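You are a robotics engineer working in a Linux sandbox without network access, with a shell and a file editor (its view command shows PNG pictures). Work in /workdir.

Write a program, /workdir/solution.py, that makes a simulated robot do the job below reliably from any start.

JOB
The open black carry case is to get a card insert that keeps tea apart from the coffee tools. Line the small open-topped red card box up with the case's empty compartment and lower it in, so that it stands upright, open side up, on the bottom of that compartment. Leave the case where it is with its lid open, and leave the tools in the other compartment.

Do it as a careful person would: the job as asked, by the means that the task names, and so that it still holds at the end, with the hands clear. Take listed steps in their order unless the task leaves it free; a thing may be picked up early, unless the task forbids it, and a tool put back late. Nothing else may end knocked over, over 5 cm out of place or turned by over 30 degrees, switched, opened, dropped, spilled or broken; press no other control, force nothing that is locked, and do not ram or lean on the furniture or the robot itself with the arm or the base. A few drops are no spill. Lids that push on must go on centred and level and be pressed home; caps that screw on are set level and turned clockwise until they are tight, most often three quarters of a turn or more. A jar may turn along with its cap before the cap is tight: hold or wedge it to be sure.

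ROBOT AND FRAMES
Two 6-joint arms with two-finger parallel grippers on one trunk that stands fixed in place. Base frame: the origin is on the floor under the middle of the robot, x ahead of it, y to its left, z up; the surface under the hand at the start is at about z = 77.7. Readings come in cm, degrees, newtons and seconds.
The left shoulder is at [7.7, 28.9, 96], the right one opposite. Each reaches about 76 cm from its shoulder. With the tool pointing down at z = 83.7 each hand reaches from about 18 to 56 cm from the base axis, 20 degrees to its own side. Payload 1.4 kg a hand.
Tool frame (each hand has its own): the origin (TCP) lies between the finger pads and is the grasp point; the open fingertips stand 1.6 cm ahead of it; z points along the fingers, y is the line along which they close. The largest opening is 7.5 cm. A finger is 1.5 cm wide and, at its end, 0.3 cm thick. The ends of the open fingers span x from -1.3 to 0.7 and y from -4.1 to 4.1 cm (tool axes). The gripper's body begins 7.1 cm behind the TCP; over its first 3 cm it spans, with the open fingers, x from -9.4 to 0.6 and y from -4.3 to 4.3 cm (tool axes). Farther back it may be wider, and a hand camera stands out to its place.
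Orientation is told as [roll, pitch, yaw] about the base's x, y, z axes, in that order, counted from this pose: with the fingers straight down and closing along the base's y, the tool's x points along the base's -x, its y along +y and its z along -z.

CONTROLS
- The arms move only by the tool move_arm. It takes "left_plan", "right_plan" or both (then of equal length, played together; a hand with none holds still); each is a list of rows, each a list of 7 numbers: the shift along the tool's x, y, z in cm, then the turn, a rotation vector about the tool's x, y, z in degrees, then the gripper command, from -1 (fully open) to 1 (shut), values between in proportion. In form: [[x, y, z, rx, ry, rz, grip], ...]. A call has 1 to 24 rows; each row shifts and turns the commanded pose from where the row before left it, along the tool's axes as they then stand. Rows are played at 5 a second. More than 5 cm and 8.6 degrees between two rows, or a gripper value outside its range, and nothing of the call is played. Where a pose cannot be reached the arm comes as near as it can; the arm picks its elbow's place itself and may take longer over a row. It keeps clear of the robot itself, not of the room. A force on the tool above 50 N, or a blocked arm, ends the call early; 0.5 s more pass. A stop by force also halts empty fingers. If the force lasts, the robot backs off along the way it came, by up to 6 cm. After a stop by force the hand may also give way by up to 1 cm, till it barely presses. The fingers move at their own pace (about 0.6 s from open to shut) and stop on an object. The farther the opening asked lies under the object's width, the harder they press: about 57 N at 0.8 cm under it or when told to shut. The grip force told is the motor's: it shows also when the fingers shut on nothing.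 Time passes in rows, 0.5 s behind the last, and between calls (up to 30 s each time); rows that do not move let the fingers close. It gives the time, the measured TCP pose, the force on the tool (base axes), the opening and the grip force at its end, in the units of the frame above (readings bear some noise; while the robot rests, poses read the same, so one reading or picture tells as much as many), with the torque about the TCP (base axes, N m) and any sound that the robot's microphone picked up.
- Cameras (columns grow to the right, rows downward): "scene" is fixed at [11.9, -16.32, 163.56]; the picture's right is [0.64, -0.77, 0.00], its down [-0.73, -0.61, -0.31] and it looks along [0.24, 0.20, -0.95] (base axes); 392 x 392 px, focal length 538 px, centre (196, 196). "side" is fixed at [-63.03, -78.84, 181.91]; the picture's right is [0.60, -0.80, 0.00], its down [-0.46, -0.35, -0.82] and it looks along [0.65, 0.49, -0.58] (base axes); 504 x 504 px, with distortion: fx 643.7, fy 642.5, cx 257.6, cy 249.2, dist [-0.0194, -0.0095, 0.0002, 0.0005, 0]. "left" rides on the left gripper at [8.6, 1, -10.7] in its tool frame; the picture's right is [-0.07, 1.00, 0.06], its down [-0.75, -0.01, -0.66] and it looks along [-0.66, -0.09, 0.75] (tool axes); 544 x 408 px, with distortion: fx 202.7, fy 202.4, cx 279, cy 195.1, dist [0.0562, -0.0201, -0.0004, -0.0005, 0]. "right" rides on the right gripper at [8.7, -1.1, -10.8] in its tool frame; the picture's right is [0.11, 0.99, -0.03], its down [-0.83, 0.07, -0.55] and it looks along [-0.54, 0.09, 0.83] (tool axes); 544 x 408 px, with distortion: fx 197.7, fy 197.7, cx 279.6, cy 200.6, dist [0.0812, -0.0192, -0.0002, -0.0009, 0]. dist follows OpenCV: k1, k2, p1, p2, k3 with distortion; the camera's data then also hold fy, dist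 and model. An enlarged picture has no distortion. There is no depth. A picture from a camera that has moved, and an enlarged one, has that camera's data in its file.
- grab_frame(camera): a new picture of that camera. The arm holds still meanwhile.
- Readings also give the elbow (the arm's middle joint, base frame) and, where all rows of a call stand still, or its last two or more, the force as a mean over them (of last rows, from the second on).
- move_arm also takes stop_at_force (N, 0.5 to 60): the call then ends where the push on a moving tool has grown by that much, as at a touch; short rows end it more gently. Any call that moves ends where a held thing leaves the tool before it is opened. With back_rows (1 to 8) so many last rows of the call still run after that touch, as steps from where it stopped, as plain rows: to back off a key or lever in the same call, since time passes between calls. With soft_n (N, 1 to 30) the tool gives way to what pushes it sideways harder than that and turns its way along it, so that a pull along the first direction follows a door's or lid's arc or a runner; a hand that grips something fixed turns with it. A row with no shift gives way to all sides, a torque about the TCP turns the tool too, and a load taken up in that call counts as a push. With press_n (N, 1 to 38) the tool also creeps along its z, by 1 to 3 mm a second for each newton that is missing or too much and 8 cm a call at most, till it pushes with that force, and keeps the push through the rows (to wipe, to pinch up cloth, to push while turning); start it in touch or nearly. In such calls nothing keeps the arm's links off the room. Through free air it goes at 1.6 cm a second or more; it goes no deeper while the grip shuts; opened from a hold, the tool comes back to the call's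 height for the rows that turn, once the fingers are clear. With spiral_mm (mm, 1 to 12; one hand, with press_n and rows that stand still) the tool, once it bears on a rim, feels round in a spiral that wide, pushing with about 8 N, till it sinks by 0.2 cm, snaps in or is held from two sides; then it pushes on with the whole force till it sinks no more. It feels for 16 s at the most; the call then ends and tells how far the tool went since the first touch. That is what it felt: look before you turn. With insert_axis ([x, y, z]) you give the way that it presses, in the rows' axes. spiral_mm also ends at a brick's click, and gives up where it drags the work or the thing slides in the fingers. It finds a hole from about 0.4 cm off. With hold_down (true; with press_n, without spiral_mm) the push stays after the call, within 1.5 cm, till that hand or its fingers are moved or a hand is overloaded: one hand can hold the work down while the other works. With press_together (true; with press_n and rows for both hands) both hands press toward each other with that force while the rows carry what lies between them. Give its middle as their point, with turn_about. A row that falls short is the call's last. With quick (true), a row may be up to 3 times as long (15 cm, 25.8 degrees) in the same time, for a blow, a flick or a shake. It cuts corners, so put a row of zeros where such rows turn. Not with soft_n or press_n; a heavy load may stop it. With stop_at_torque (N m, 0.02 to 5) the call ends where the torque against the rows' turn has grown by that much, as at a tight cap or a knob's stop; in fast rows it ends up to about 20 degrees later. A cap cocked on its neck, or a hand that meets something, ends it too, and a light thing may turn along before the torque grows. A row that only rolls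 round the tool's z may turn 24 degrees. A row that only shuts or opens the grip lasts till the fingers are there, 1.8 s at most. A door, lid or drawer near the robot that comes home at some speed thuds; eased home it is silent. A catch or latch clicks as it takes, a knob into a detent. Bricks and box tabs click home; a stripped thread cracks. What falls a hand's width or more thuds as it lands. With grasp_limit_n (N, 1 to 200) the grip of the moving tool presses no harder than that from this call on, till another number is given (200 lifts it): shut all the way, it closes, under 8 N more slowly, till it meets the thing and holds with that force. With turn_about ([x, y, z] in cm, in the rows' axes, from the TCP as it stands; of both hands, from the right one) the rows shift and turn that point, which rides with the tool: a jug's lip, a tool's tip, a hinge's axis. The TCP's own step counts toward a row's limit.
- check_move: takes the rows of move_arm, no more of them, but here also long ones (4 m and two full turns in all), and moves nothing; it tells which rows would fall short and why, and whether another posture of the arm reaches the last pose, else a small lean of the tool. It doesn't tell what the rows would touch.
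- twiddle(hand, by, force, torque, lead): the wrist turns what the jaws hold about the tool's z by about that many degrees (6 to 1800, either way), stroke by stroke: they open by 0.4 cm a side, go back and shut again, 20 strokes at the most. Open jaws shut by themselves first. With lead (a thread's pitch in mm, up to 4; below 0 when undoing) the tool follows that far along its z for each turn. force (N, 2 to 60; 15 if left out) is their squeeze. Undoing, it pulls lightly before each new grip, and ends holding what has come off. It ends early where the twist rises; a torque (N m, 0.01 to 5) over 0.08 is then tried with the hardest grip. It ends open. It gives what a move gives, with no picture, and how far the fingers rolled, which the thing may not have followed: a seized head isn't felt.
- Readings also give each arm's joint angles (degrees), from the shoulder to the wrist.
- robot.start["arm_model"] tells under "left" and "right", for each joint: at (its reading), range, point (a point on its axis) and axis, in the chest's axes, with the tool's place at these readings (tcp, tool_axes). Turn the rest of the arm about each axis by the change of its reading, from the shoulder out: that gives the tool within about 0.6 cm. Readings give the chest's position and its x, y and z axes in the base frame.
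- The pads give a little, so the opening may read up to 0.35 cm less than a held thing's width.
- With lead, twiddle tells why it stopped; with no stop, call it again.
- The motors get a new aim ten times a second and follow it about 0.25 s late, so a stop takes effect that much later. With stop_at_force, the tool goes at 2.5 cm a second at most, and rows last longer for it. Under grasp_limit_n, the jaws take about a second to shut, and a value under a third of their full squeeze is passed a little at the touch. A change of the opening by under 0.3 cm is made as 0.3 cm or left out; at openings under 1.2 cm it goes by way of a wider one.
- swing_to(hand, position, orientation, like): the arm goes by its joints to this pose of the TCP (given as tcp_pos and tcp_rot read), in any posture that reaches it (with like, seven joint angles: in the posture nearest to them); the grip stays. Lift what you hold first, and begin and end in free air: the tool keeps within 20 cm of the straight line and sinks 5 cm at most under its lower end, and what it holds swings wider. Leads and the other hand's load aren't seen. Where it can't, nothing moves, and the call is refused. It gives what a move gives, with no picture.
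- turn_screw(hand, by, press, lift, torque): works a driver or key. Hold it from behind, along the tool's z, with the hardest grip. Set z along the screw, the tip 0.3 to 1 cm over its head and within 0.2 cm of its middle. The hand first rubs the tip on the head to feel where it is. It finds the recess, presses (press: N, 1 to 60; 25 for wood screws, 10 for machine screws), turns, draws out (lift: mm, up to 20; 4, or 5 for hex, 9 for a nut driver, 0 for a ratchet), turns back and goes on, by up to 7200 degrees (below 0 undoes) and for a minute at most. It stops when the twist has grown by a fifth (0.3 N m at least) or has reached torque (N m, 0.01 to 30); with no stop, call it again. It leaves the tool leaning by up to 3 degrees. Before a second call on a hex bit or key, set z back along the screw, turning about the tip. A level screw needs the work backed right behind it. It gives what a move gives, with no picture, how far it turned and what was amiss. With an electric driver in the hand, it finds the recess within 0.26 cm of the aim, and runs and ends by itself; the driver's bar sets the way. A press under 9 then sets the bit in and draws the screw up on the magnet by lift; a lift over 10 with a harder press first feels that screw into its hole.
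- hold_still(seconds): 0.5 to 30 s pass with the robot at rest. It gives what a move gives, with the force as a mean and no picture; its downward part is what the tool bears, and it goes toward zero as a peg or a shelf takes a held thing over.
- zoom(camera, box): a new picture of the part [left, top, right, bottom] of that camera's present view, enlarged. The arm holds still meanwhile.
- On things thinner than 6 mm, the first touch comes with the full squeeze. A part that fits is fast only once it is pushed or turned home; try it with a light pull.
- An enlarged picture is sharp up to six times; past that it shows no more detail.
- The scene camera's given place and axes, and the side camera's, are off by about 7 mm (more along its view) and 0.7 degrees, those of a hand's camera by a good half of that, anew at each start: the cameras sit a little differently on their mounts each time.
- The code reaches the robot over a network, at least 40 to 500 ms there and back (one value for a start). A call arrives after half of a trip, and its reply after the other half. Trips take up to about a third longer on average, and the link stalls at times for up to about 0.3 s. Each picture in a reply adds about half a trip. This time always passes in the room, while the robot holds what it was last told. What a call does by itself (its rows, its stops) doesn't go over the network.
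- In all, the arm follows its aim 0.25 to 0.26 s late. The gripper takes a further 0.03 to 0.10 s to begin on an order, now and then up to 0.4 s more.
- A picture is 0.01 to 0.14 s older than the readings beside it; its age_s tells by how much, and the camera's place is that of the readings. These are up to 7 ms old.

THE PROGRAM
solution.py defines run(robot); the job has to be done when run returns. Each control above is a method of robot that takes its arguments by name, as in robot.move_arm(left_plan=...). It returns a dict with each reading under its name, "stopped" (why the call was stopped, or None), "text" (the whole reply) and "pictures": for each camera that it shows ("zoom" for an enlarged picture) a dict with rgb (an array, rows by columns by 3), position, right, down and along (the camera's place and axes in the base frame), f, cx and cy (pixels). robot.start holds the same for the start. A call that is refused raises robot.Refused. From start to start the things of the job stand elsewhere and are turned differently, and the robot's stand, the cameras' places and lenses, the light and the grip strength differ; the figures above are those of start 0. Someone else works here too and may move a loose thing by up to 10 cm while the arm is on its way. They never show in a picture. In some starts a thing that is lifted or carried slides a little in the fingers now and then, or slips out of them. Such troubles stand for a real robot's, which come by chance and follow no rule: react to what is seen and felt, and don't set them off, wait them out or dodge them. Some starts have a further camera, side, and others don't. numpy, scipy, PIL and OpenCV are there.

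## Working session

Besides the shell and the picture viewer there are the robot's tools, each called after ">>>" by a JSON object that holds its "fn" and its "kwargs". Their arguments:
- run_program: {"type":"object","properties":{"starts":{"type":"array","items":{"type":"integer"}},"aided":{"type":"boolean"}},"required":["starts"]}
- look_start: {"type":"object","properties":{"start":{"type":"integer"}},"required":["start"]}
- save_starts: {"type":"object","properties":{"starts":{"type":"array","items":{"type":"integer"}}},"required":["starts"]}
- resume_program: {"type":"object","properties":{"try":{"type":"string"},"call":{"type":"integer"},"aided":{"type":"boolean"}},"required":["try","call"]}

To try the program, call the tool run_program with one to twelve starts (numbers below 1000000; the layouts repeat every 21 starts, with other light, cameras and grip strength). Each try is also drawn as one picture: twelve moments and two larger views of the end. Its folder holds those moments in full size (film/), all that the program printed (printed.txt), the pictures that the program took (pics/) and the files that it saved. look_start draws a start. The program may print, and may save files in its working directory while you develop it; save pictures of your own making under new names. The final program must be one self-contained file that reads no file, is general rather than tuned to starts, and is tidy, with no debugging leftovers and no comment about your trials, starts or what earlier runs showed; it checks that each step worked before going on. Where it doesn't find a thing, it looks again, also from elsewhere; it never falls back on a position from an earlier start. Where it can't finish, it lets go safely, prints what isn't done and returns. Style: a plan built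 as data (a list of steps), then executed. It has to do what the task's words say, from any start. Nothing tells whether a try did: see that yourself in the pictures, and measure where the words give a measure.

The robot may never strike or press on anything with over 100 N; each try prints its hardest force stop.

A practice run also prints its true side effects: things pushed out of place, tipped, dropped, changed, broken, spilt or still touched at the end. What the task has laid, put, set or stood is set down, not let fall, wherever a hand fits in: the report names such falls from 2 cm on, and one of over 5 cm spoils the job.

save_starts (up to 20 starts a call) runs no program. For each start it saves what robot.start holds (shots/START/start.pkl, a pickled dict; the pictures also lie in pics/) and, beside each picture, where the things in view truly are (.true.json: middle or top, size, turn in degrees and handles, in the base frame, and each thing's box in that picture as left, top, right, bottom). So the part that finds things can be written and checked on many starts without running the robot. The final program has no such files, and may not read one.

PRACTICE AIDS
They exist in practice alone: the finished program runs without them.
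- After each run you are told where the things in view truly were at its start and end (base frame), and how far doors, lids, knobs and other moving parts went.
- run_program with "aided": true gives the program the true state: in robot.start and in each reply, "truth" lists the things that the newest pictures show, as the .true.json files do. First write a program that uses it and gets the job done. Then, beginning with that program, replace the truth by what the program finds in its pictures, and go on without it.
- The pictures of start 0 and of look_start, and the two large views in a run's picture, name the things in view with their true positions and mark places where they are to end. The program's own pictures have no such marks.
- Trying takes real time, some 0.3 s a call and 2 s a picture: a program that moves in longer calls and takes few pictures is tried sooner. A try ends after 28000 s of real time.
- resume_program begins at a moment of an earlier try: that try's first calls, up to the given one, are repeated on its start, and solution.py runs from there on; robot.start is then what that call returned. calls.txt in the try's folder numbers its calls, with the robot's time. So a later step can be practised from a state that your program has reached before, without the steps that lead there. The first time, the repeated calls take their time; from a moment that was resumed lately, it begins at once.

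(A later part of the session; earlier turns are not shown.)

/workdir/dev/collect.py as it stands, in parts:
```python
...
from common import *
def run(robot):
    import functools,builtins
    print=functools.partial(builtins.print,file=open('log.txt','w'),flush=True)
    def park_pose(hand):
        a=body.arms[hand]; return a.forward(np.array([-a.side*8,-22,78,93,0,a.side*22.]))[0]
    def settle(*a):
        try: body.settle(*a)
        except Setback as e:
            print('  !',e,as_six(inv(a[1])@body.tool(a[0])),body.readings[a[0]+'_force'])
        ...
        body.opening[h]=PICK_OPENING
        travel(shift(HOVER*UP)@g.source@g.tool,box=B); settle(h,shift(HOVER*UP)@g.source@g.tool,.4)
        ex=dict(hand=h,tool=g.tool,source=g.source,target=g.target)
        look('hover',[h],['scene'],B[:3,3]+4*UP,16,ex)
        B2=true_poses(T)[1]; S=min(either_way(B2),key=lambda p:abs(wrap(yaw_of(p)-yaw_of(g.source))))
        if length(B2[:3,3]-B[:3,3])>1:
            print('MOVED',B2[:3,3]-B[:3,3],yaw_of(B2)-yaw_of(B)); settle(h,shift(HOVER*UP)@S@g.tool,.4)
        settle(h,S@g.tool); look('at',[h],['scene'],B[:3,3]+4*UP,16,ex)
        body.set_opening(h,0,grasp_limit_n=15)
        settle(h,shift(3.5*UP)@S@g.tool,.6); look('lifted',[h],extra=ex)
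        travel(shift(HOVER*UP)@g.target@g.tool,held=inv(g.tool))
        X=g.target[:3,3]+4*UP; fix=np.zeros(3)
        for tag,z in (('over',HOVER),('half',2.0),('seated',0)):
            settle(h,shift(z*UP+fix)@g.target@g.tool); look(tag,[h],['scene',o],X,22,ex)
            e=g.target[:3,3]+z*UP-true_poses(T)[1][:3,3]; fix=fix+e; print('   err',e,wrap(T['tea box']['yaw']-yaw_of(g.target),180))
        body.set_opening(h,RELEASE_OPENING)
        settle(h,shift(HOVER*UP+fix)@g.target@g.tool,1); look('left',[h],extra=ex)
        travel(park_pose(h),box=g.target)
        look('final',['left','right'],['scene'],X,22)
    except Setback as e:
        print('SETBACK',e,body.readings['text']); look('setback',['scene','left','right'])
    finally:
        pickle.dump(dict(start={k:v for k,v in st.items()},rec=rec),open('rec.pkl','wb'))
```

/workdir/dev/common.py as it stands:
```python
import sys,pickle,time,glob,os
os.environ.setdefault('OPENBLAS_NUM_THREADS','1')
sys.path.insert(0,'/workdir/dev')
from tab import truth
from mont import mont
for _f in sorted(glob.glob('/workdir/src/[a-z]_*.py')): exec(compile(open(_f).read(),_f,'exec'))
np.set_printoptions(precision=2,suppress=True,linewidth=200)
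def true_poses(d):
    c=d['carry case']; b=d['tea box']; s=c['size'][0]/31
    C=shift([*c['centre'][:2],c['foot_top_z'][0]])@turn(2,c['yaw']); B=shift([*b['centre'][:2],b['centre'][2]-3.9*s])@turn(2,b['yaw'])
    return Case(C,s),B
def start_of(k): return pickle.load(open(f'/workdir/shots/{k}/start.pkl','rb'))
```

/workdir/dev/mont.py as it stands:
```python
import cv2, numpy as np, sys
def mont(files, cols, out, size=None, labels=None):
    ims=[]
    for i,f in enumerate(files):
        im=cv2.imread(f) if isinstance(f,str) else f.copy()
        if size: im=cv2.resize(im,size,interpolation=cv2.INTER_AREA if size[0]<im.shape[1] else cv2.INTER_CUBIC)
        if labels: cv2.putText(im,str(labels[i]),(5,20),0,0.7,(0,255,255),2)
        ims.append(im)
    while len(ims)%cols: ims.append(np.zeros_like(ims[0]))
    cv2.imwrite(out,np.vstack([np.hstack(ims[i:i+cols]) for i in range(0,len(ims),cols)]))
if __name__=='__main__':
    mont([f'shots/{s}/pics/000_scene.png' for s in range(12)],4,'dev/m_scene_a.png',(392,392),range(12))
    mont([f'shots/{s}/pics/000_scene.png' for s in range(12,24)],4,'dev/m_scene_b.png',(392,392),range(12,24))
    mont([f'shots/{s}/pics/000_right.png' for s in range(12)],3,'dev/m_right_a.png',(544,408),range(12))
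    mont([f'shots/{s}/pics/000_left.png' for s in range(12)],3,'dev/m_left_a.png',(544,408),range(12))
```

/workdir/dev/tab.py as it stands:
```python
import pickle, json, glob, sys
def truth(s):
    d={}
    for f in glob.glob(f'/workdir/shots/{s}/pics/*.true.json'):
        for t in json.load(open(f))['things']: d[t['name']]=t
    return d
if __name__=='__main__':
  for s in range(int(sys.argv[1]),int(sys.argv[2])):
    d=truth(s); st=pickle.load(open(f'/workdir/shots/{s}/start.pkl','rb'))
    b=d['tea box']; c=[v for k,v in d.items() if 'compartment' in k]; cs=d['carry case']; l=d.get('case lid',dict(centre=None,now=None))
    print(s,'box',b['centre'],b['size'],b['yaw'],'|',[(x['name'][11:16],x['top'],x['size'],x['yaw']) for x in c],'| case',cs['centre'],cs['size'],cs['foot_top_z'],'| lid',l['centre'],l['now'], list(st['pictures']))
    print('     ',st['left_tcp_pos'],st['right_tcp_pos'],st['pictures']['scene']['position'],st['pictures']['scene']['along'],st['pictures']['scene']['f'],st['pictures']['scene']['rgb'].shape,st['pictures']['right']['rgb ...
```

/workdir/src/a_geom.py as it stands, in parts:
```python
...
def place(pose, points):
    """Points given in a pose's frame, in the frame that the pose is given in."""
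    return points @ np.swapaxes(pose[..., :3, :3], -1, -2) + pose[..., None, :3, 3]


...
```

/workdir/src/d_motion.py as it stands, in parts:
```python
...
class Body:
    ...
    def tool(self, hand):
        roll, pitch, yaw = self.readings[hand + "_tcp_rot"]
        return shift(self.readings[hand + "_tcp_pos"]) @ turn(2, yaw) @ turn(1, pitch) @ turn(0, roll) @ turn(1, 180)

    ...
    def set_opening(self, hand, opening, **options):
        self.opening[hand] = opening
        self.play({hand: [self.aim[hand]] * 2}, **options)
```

```bash
cd /workdir
for d in runs/006_*; do echo "== $d"; grep -E '^(lifted|seated|MOVED|SETBACK|  !|out of)|hand out of' $d/log.txt | sed -E 's/ \[[0-9., -]+\] ([0-9.]+ [0-9.]+)$/ w \1/' | cut -c1-150; done; grep -hE '^(survey|zoombox|hover|setback)' runs/006_start{4,27,35}/log.txt | cut -c1-50
```

```text
== runs/006_start1
lifted 30.1 [41.6, -10.4, 78.6] -75.0 1 w 0.33 7.5
seated 53.6 [53.1, 19.2, 75.7] -71.0 1 w 0.33 7.5
== runs/006_start12
lifted 24.2 [51.8, -14.7, 80.1] -113.0 1 w 0.24 7.51
seated 39.3 [61.0, 7.1, 77.4] -93.0 3 w 0.24 7.51
== runs/006_start16
lifted 27.0 [52.1, -9.2, 86.0] -176.0 4 w 0.49 7.5
seated 44.9 [60.5, 13.6, 83.5] 168.0 2 w 0.49 7.5
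== runs/006_start19
lifted 27.3 [51.8, -13.2, 85.0] -145.0 1 w 0.33 7.49
seated 49.8 [66.6, 7.9, 83.1] -88.0 2 w 0.33 7.49
== runs/006_start20
lifted 24.0 [41.9, -21.9, 77.2] 118.0 1 w 7.5 0.21
seated 45.3 [48.0, 14.0, 75.0] -168.0 2 w 7.5 0.21
== runs/006_start23
lifted 24.4 [43.3, -9.5, 78.1] 101.0 3 w 0.2 7.5
seated 42.4 [45.2, 19.4, 75.6] 12.0 4 w 0.2 7.5
== runs/006_start27
lifted 28.7 [42.6, -2.9, 75.1] -36.0 5 w 0.23 7.51
SETBACK the left arm stopped: stopped in row 7 (left hand): the held thing left the tool; the commanded pose is now the measured one t: 31.7
== runs/006_start31
lifted 26.8 [44.7, -20.0, 84.4] 149.0 2 w 7.49 0.49
seated 50.0 [53.0, 2.8, 81.8] -170.0 1 w 7.49 0.49
== runs/006_start35
lifted 26.4 [37.3, -5.9, 79.8] -115.0 6 w 0.32 7.51
SETBACK the left arm stopped: stopped in row 18 (left hand): the held thing left the tool; the commanded pose is now the measured one t: 31.4
== runs/006_start38
lifted 24.7 [39.1, 3.7, 87.5] -55.0 1 w 0.33 7.49
seated 42.1 [49.9, 30.3, 84.7] -90.0 1 w 0.33 7.49
== runs/006_start4
MOVED [ 4.6 -4.2  0. ] 1.9999999999999858
  ! the left hand can't reach its place [ 4.84 -1.63 -3.72  1.22  0.32  1.56] [-9.2, 12.6, 0.1]
SETBACK the left hand can't reach its place t: 13.4
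== runs/006_start8
lifted 33.7 [44.4, -14.0, 74.9] -69.0 4 w 7.5 0.21
seated 62.2 [46.7, 23.5, 72.9] -3.0 2 w 7.5 0.21
survey 4.4 [41.1, -20.8, 75.5] -60.0 0 [57.3, 16.4
zoombox 4.4 [41.1, -20.8, 75.5] -60.0 0 [57.3, 16.
hover 13.4 [45.7, -25.0, 75.5] -58.0 0 [57.3, 16.4
setback 13.4 [45.7, -25.0, 75.5] -58.0 0 [57.3, 16
survey 4.8 [42.1, -4.6, 73.6] -40.0 0 [55.6, 21.2,
zoombox 4.8 [42.1, -4.6, 73.6] -40.0 0 [55.6, 21.2
hover 13.8 [42.1, -4.6, 73.6] -40.0 0 [55.6, 21.2,
setback 31.7 [44.4, -0.6, 73.6] -38.0 0 [55.6, 21.
survey 4.9 [37.0, -6.9, 76.9] -116.0 0 [54.0, 16.7
zoombox 4.9 [37.0, -6.9, 76.9] -116.0 0 [54.0, 16.
hover 15.6 [37.0, -6.9, 76.9] -116.0 0 [54.0, 16.7
setback 31.4 [46.4, -5.5, 76.9] -101.0 0 [54.0, 16
```

```bash
cd /workdir
cd dev; python3 - <<'E'
from common import *
ims=[];L=[]
for k in (27,35,1,16):
    R=pickle.load(open(f'/workdir/runs/006_start{k}/rec.pkl','rb'))['rec']
    for r in R:
        if r['tag'] in('at','lifted'):
            for c,p in r['pics']: ims.append(p['rgb'][...,::-1]); L.append(f"{k} {r['tag']}")
mont(ims,3,'t.png',(520,390),L)
E
```

```text
(no output)
```

View /workdir/dev/t.png

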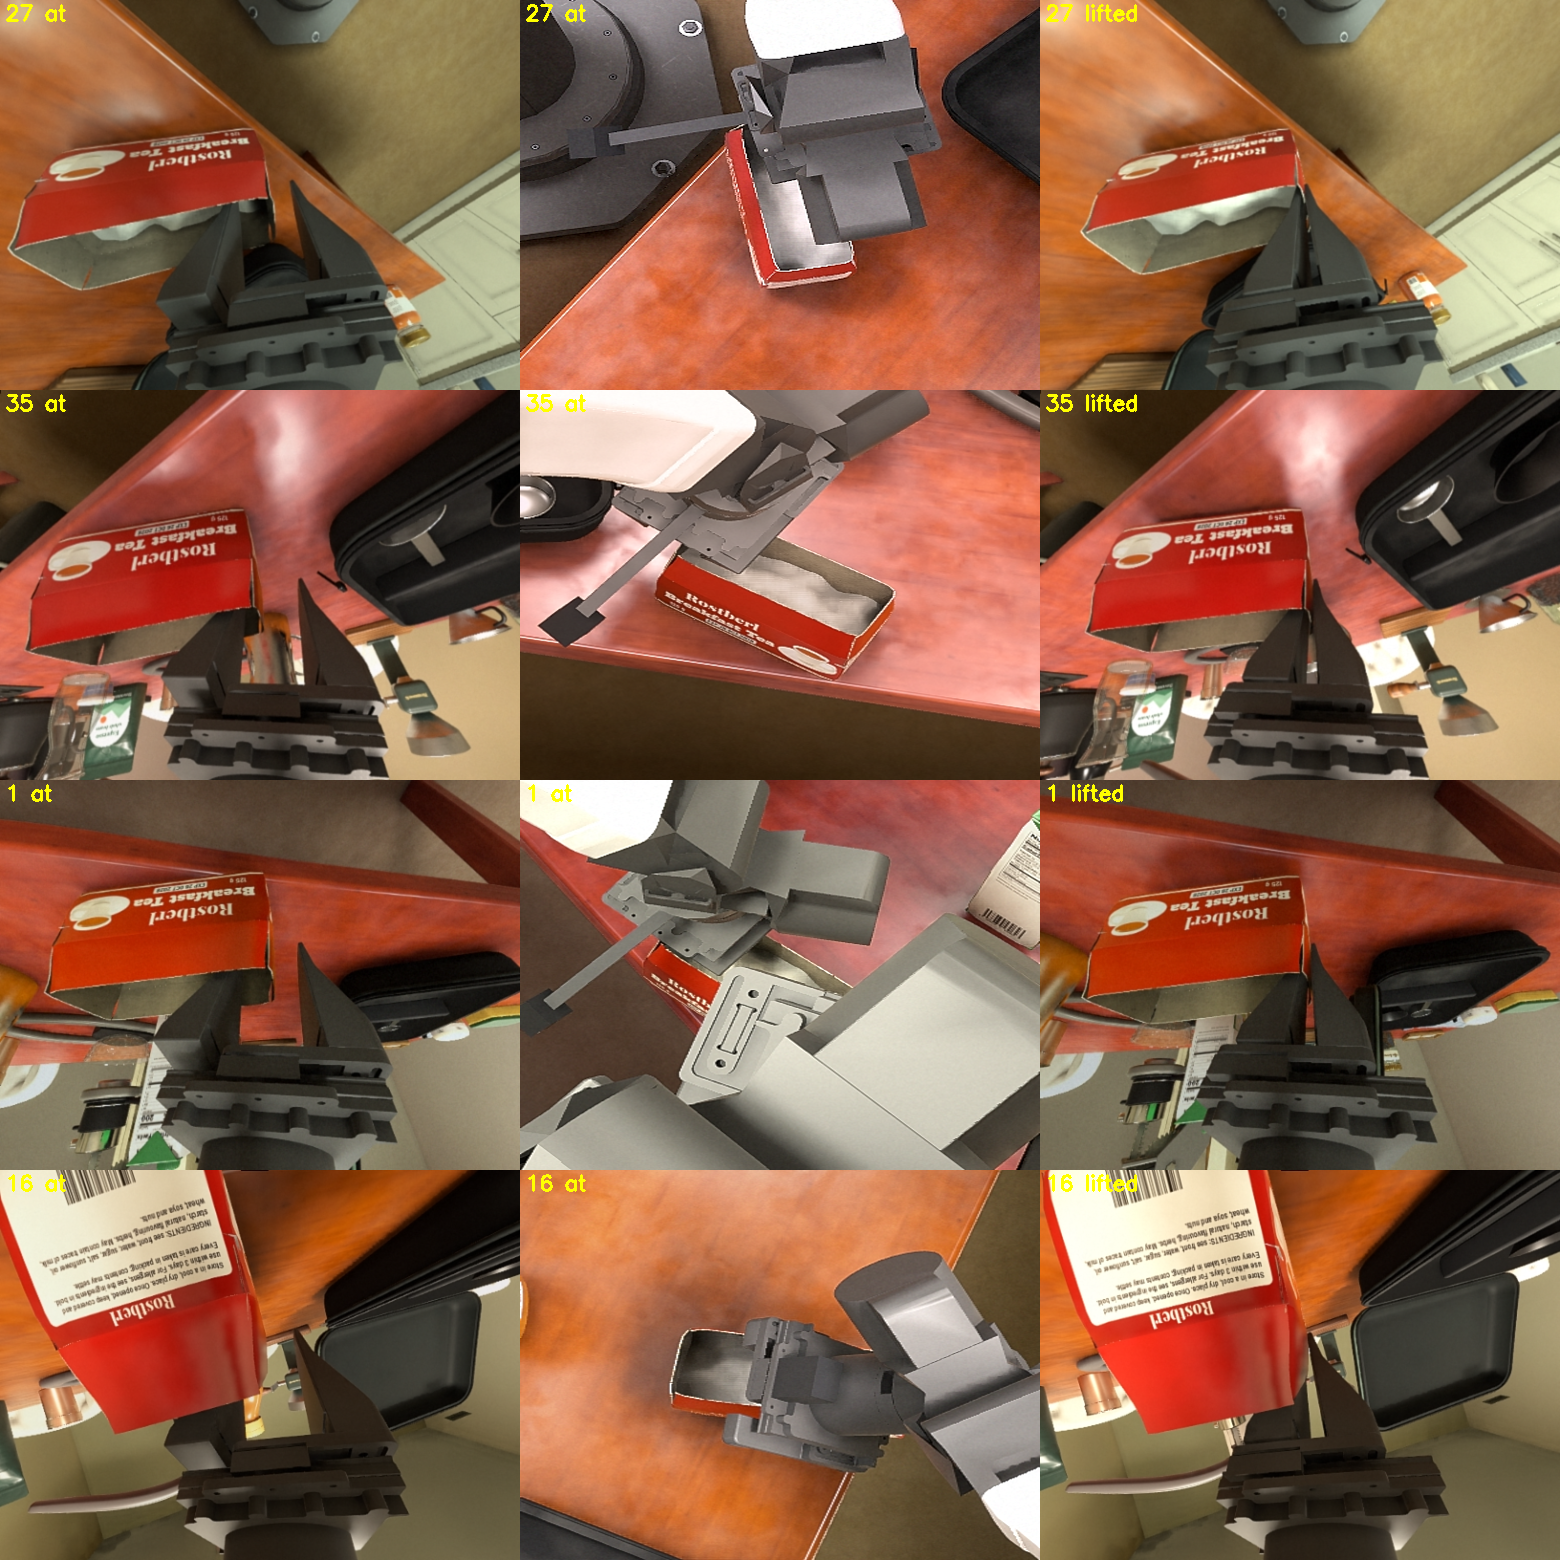

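```bash
cd /workdir; python3 - <<'E'
s=open('dev/collect.py').read()
s=s.replace("""        body.set_opening(h,0,grasp_limit_n=15)
""","""        body.set_opening(h,0,grasp_limit_n=FORCE)
        orig=robot.move_arm
        class Spy:
            def move_arm(self,**kw):
                rows=kw.pop(h+'_plan')
                for i in range(0,len(rows),6):
                    r=orig(**{h+'_plan':rows[i:i+6]},**kw); body.readings=r
                    b=[t for t in r['truth'] if t['name']=='tea box'][0]
                    print('      t',r['t'],place(inv(body.tool(h)),np.array([b['centre']]))[0],b['tilt'],b['foot_top_z'][0],r[h+'_width'],r[h+'_gripper_force'],r['stopped'])
                    if r['stopped']: break
                return r
        body.robot=Spy(); body.set_opening(h,0)
""").replace("def run(robot):","FORCE=50\ndef run(robot):").replace("        body.set_opening(h,RELEASE_OPENING)","        body.robot=robot; body.set_opening(h,RELEASE_OPENING)")
open('solution.py','w').write(s)
E
```

```text
(no output)
```

>>> {"fn": "run_program", "kwargs": {"starts": [27,35], "aided": true}}

```text
start 27: the program ran to its end; ended at 58 s after 62 calls; force stops 0; side effects: none; picture: runs/007_start27/film.png
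truly, at the start (base frame, cm): tea box middle [42.1, -4.6, 73.6], turned -40.0 degrees; carry case right compartment top [54.5, 14.0, 70.7], turned -99.0 degrees; glass carafe middle [52.7, -46.0, 77.9], turned -123.0 degrees; zip slider middle [46.8, 33.5, 74.2], slid to 21.59 (shut 0.0, open 21.6); tamping mat middle [47.3, -65.1, 70.1], turned -98.0 degrees; coffee tamper middle [48.9, -66.9, 72.4], turned -88.0 degrees; coffee leveller middle [46.2, -70.7, 71.9], turned -88.0 degrees; lid middle [44.8, 46.8, 79.2], turned -98.0 degrees; long spoon middle [51.4, -59.9, 70.5], turned -37.0 degrees; coffee scoop middle [53.1, 28.6, 71.7], turned -92.0 degrees; carry case middle [55.6, 21.2, 72.4], turned -99.0 degrees; cream pot lid middle [64.3, -53.9, 73.5], turned -123.0 degrees; orange marmalade jar middle [44.8, 46.8, 74.8], turned -98.0 degrees; cream pot middle [64.3, -53.9, 71.8], turned -123.0 degrees; kettle lid middle [60.3, -75.2, 84.4], turned -140.0 degrees; dosing funnel middle [60.0, 28.0, 72.2], turned -97.0 degrees
truly, at the end (base frame, cm): tea box middle [54.3, 14.2, 74.4], turned -5.0 degrees; carry case right compartment top [54.5, 14.0, 70.7], turned -99.0 degrees; lid middle [44.8, 46.8, 79.2], turned -98.0 degrees; zip slider middle [46.8, 33.5, 74.2], slid to 21.59 (shut 0.0, open 21.6); orange marmalade jar middle [44.8, 46.8, 74.8], turned -98.0 degrees
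truly, parts that move: zip slider slides from 0 (shut) to 216 (open) mm: 215.9 at the start, 215.9 to 215.9 on the way, 215.9 at the end; press lever turns from 0 (shut) to 110 (open) degrees: -0 at the start, -0 to -0 on the way, -0 at the end; case lid turns from 0 (shut) to 105 (open) degrees: 105 at the start, 105 to 105 on the way, 105 at the end; press piston slides from -1 (shut) to 80 (open) mm: -0 at the start, -0 to -0 on the way, -0 at the end; mill crank turns from 0 (shut) to 360 (open) degrees: -0 at the start, -0 to -0 on the way, -0 at the end; dial turns from 0 (shut) to 355 (open) degrees: 0 at the start, 0 to 0 on the way, 0 at the end

start 35: the program ran to its end; ended at 61 s after 58 calls; force stops 0; side effects: none; picture: runs/007_start35/film.png
truly, at the start (base frame, cm): tea box middle [37.0, -6.9, 76.9], turned -116.0 degrees; carry case right compartment top [61.4, 18.3, 73.9], turned 12.0 degrees; zip slider middle [45.3, 3.5, 77.5], slid to 22.46 (shut 0.0, open 22.5); steel milk jug middle [59.1, -8.9, 78.3], turned 53.0 degrees; dosing funnel middle [45.7, 18.4, 75.5], turned 14.0 degrees; coffee scoop middle [47.8, 11.4, 74.9], turned 19.0 degrees; case lid middle [50.8, 32.0, 87.4], turned to 105.0 degrees (shut 0.0, open 105.0); press lever middle [63.7, -31.2, 97.0], turned to -0.0 degrees (shut 0.0, open 110.0); press piston middle [67.2, -25.1, 89.7], slid to -0.0 (shut -0.1, open 8.3); brew cylinder middle [67.0, -25.4, 88.4], turned -120.0 degrees; filter basket middle [66.4, -23.0, 84.4], turned 112.0 degrees; carry case middle [54.0, 16.7, 75.6], turned 12.0 degrees; cut glass bowl middle [63.7, -28.2, 76.9], turned -74.0 degrees; lever espresso press middle [65.0, -29.0, 86.4], turned -121.0 degrees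; rubber cup pad middle [64.4, -28.7, 74.0], turned -102.0 degrees; glass carafe middle [50.4, -48.7, 81.4], turned -98.0 degrees
truly, at the end (base frame, cm): tea box middle [61.3, 18.3, 77.7], turned -78.0 degrees; carry case right compartment top [61.4, 18.3, 73.9], turned 12.0 degrees; case lid middle [50.8, 32.0, 87.4], turned to 105.0 degrees (shut 0.0, open 105.0); press lever middle [63.7, -31.2, 97.0], turned to -0.0 degrees (shut 0.0, open 110.0); dosing funnel middle [45.7, 18.4, 75.5], turned 14.0 degrees; glass carafe middle [50.4, -48.7, 81.4], turned -98.0 degrees; coffee scoop middle [47.8, 11.4, 74.9], turned 19.0 degrees
truly, parts that move: zip slider slides from 0 (shut) to 225 (open) mm: 224.6 at the start, 224.6 to 224.6 on the way, 224.6 at the end; case lid turns from 0 (shut) to 105 (open) degrees: 105 at the start, 105 to 105 on the way, 105 at the end; press lever turns from 0 (shut) to 110 (open) degrees: -0 at the start, -0 to -0 on the way, -0 at the end; press piston slides from -1 (shut) to 83 (open) mm: -0 at the start, -0 to -0 on the way, -0 at the end; mill crank turns from 0 (shut) to 360 (open) degrees: -0 at the start, -0 to -0 on the way, -0 at the end
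```

```bash
cd /workdir; for d in runs/007_*; do echo "== $d"; grep -E '^(      t|lifted|seated|MOVED|SETBACK|  !|out of)' $d/log.txt | cut -c1-100 | head -24; done
```

```text
== runs/007_start27
      t 24.3 [-1.56 -6.37  1.69] 0 70.0 0.29 54.9 None
      t 26.1 [-1.59 -6.3   2.21] 5 70.3 0.26 54.9 None
      t 26.9 [-1.67 -6.31  2.31] 4 71.4 0.26 55.6 None
      t 27.9 [-1.65 -6.27  2.29] 2 73.4 0.26 54.5 None
lifted 27.9 [43.1, -3.3, 77.2] -37.0 2 [55.6, 21.2, 72.4] 0.26 7.51
      t 30.4 [-1.48 -6.36  2.13] 3 72.3 0.26 54.8 None
      t 32.2 [-1.55 -6.42  2.05] 4 72.0 0.26 54.3 None
      t 34.3 [-1.31 -6.55  2.06] 5 76.1 0.26 55.0 None
      t 36.1 [-1.14 -6.6   1.84] 2 77.7 0.26 55.1 None
      t 37.3 [-1.08 -6.67  1.83] 2 77.0 0.26 54.7 None
      t 38.1 [-1.03 -6.69  1.83] 2 77.2 0.26 55.4 None
      t 40.1 [-1.4 -6.7  1.8] 2 72.7 0.26 55.0 None
      t 41.0 [-1.42 -6.71  1.85] 2 72.3 0.26 55.3 None
      t 41.8 [-1.46 -6.69  1.82] 2 72.3 0.26 54.7 None
      t 42.6 [-1.43 -6.7   1.82] 2 72.3 0.26 54.8 None
      t 43.4 [-1.45 -6.69  1.88] 2 72.3 0.26 55.1 None
      t 44.9 [-1.46 -6.63  1.8 ] 1 71.9 0.26 55.3 None
      t 45.9 [-1.49 -6.73  1.73] 2 70.7 0.26 55.1 None
      t 46.7 [-1.44 -6.67  1.8 ] 1 70.7 0.26 54.8 None
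seated 46.7 [54.4, 14.2, 74.5] -5.0 1 [55.6, 21.2, 72.4] 0.26 7.51
== runs/007_start35
      t 22.2 [ 0.85 -5.66  1.86] 1 73.1 0.3 50.6 None
      t 23.9 [ 0.96 -5.86  2.17] 4 74.3 0.27 50.4 None
      t 25.0 [ 0.98 -5.82  2.13] 4 75.8 0.27 50.1 None
lifted 25.0 [37.3, -5.9, 80.0] -115.0 4 [54.0, 16.7, 75.6] 0.27 7.51
      t 27.8 [ 0.88 -6.08  2.03] 4 75.6 0.27 50.0 None
      t 29.7 [ 1.01 -6.29  1.99] 4 80.0 0.27 50.0 None
      t 31.6 [ 0.97 -6.47  1.89] 5 80.4 0.27 49.8 None
      t 33.6 [ 0.98 -6.67  1.78] 2 80.2 0.27 49.8 None
      t 34.9 [ 1.15 -6.75  1.69] 3 79.6 0.27 50.3 None
      t 35.8 [ 1.09 -6.7   1.74] 3 79.7 0.27 49.7 None
      t 38.4 [ 1.08 -6.74  1.65] 3 75.8 0.27 50.1 None
      t 39.3 [ 1.1  -6.79  1.74] 3 75.1 0.27 50.1 None
      t 40.4 [ 1.15 -6.71  1.82] 3 75.8 0.27 50.0 None
      t 41.3 [ 1.15 -6.7   1.78] 4 74.7 0.27 50.4 None
      t 42.4 [ 1.15 -6.81  1.8 ] 3 75.2 0.27 49.9 None
      t 43.3 [ 1.16 -6.78  1.83] 3 75.2 0.27 49.8 None
      t 44.4 [ 1.21 -6.79  1.94] 3 75.4 0.27 50.0 None
      t 46.4 [ 1.13 -6.74  1.77] 3 74.6 0.27 49.7 None
      t 47.7 [ 0.98 -6.77  1.64] 2 73.9 0.27 50.1 None
seated 47.7 [61.4, 18.2, 78.0] -78.0 2 [54.0, 16.7, 75.6] 0.27 7.51
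```

```bash
cd /workdir && ls -la && cat src/a_geom.py
```

```text
total 44
drwxr-xr-x  8 agent agent 4096 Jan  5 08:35 .
drwxr-xr-x 22 root  root  4096 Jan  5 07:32 ..
drwxr-xr-x  3 agent agent 4096 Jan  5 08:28 dev
drwxr-xr-x  2 agent agent 4096 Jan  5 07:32 pics
drwxr-xr-x 20 agent agent 4096 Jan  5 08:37 runs
drwxr-xr-x 42 agent agent 4096 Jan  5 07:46 shots
-rw-r--r--  1 agent agent 5200 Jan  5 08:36 solution.py
drwxr-xr-x  2 agent agent 4096 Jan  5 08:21 src
drwxr-xr-x  3 agent agent 4096 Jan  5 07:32 start0
"""Put the red card box into the empty compartment of the open carry case.

Box and case are found by fitting their shapes to the camera pictures. One hand
pinches a wall of the box, carries it round the lid, lines it up with the
compartment by sight and sets it down. Lengths are in cm; a pose is a 4 x 4 matrix.
"""
from dataclasses import dataclass, field

import cv2
import numpy as np
from scipy import ndimage, optimize
from scipy.spatial.transform import Rotation

UP = np.array([0.0, 0.0, 1.0])
HANDS = ("left", "right")


# ---------------------------------------------------------------- poses

def turn(axis, degrees):
    """Rotation about the x (0), y (1) or z (2) axis; takes arrays of angles."""
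    angle = np.radians(np.asarray(degrees, float))
    pose = np.broadcast_to(np.eye(4), angle.shape + (4, 4)).copy()
    i, j = (axis + 1) % 3, (axis + 2) % 3
    pose[..., i, i] = pose[..., j, j] = np.cos(angle)
    pose[..., j, i] = np.sin(angle)
    pose[..., i, j] = -np.sin(angle)
    return pose


def shift(vector):
    vector = np.asarray(vector, float)
    pose = np.broadcast_to(np.eye(4), vector.shape[:-1] + (4, 4)).copy()
    pose[..., :3, 3] = vector
    return pose


def nudge(six):
    """Pose from a shift and a rotation vector in degrees."""
    pose = shift(six[:3])
    pose[:3, :3] = Rotation.from_rotvec(six[3:], degrees=True).as_matrix()
    return pose


def as_six(pose):
    return np.r_[pose[:3, 3], Rotation.from_matrix(pose[:3, :3]).as_rotvec(degrees=True)]


inv = np.linalg.inv


def place(pose, points):
    """Points given in a pose's frame, in the frame that the pose is given in."""
    return points @ np.swapaxes(pose[..., :3, :3], -1, -2) + pose[..., None, :3, 3]


def length(vectors):
    return np.sqrt(np.einsum("...i,...i->...", vectors, vectors))


def unit(vectors):
    return vectors / np.maximum(length(vectors), 1e-9)[..., None]


def yaw_of(pose):
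    return np.degrees(np.arctan2(pose[..., 1, 0], pose[..., 0, 0]))


def tilt_of(pose):
    return np.degrees(np.arccos(np.clip(pose[..., 2, 2], -1, 1)))


def wrap(degrees, period=360.0):
    return (degrees + period / 2) % period - period / 2


def grid(*axes):
    return np.stack(np.meshgrid(*axes, indexing="ij"), -1).reshape(-1, len(axes)).astype(float)


# ---------------------------------------------------------------- arm

# Balls (x, y, z, radius) in the tool's frame; a finger's y counts from its pad.
FINGER_BALLS = [(-0.3, 0.1, 0.6, 1.0), (-0.7, 0.6, -2.4, 1.4), (-1.2, 1.0, -5.4, 2.0),
                (-4.4, 1.1, -6.0, 1.8), (-7.6, 1.1, -6.6, 1.7)]
HAND_BALLS = [(x, y, -8.6, 2.3) for x in (-1.5, -7.3) for y in (-2.3, 2.3)] + [
    (-4.4, 0, -11.0, 3.3), (-4.4, 0, -14.0, 3.3), (-8.0, 0, -10.8, 2.0), (1.5, 0, -11.4, 1.4), (5.0, 0, -11.4, 1.4)]


class Arm:
    """Kinematics of one arm. A posture is [swivel, shoulder, elbow, wrist pitch,
    wrist yaw, roll] in degrees, counted alike for both arms."""

    def __init__(self, hand, start):
        model = start["arm_model"][hand]
        points = np.array(model["point"]) + start["chest position"]
        tcp = np.array(model["tcp"]) + start["chest position"]
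        roll_axis = np.array(model["axis"][6])
        wrist = points[6] + roll_axis * ((points[5] - points[6]) @ roll_axis)
        upper, fore = points[3] - points[1], points[4] - points[3]
        self.side = 1 if hand == "left" else -1
        self.foot = np.r_[points[0][:2], points[1][2]]
        self.links = [length(v) for v in (points[1] - self.foot, upper, fore, wrist - points[4])]
        self.wrist = np.array(model["tool_axes"]) @ (wrist - tcp)
        self.camera = np.array(model["tool_axes"]) @ (start["pictures"][hand]["position"] - tcp)
        crook = np.degrees(np.arccos(unit(upper) @ unit(fore))) - model["at"][3]
        ranges = np.array(model["range"])[[0, 1, 3, 4, 5, 6]]
        ranges[0] = np.sort(-self.side * ranges[0])
        ranges += np.array([0, 0, crook, -crook, -90, 0])[:, None]
        ranges[2, 0] = 15.0
        ranges[4] = np.clip(ranges[4], -75, 75)
        self.low, self.high = ranges.T

    def forward(self, q):
        """The tool's pose, and the places of shoulder, elbow and both wrist joints."""
        swivel = np.radians(q[..., 0])
        ahead = np.stack([np.cos(swivel), np.sin(swivel), 0 * swivel], -1)
        pitch = np.cumsum(q[..., 1:4], -1)
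        joints = [self.foot + self.links[0] * ahead]
        for k in range(3):
            angle = np.radians(pitch[..., k, None])
            joints.append(joints[-1] + self.links[k + 1] * (np.sin(angle) * ahead + np.cos(angle) * UP))
        tool = turn(2, q[..., 0]) @ turn(1, pitch[..., 2]) @ turn(0, q[..., 4]) @ turn(2, q[..., 5])
        tool[..., :3, 3] = joints[-1] - tool[..., :3, :3] @ self.wrist
        return tool, np.stack(joints, -2)

    def inverse(self, tool):
        """The posture for a tool pose, and how many degrees it has to spare."""
        wrist = tool[..., :3, 3] + tool[..., :3, :3] @ self.wrist - self.foot
        swivel = np.degrees(np.arctan2(wrist[..., 1], wrist[..., 0]))
        rest = turn(2, -swivel) @ tool
        pitch = np.arctan2(rest[..., 0, 2], rest[..., 2, 2]) % (2 * np.pi)
        yaw = -np.arcsin(np.clip(rest[..., 1, 2], -1, 1))
        roll = np.arctan2(rest[..., 1, 0], rest[..., 1, 1])
        offset, upper, fore, last = self.links
        out = length(wrist[..., :2]) - offset - last * np.sin(pitch)
        rise = wrist[..., 2] - last * np.cos(pitch)
        span = np.hypot(out, rise)
        elbow = np.arccos(np.clip((span ** 2 - upper ** 2 - fore ** 2) / (2 * upper * fore), -1, 1))
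        shoulder = np.arctan2(out, rise) - np.arctan2(fore * np.sin(elbow), upper + fore * np.cos(elbow))
        q = np.stack([swivel, *np.degrees([shoulder, elbow, pitch - shoulder - elbow, yaw, roll])], -1)
        return q, self.spare(q) - 3 * np.maximum(span - upper - fore, 0)

    def spare(self, q):
        return np.minimum(q - self.low, self.high - q).min(-1)

    def balls(self, q, opening, load=None):
        """Centres and radii of balls that cover fingers, hand and arm, in that order,
        and last the load (balls in the tool's frame)."""
        fingers = [(x, side * (opening / 2 + y), z, r) for x, y, z, r in FINGER_BALLS for side in (-1, 1)]
        hand = np.array(fingers + HAND_BALLS + [(*(self.camera + (0.6, 0, -0.8)), 1.9)])
        tool, joints = self.forward(q)
        shoulder, elbow, knuckle, wrist = np.moveaxis(joints, -2, 0)
        across = turn(2, q[..., 0])[..., :3, 1]
        fore = unit(knuckle - elbow)
        crook = elbow + 5.8 * np.cross(fore, across) + 1.4 * fore
        motor = wrist + 5.6 * np.cross(unit(wrist - knuckle), across)
        arm = [(motor, 3.4), (wrist, 3.6), ((wrist + knuckle) / 2, 4.2), (knuckle, 4.2)]
        arm += [(crook + (knuckle - crook) * t, 3.2) for t in np.linspace(0, 0.84, 6)]
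        arm += [(shoulder + (elbow - shoulder) * t, 3.9) for t in (0.25, 0.5, 0.75, 1)]
        centres = [place(tool, hand[:, :3]), np.stack([centre for centre, _ in arm], -2)]
        radii = [hand[:, 3], [radius for _, radius in arm]]
        if load is not None:
            centres.append(place(tool, load[:, :3]))
            radii.append(load[:, 3])
        return np.concatenate(centres, -2), np.concatenate(radii)
```

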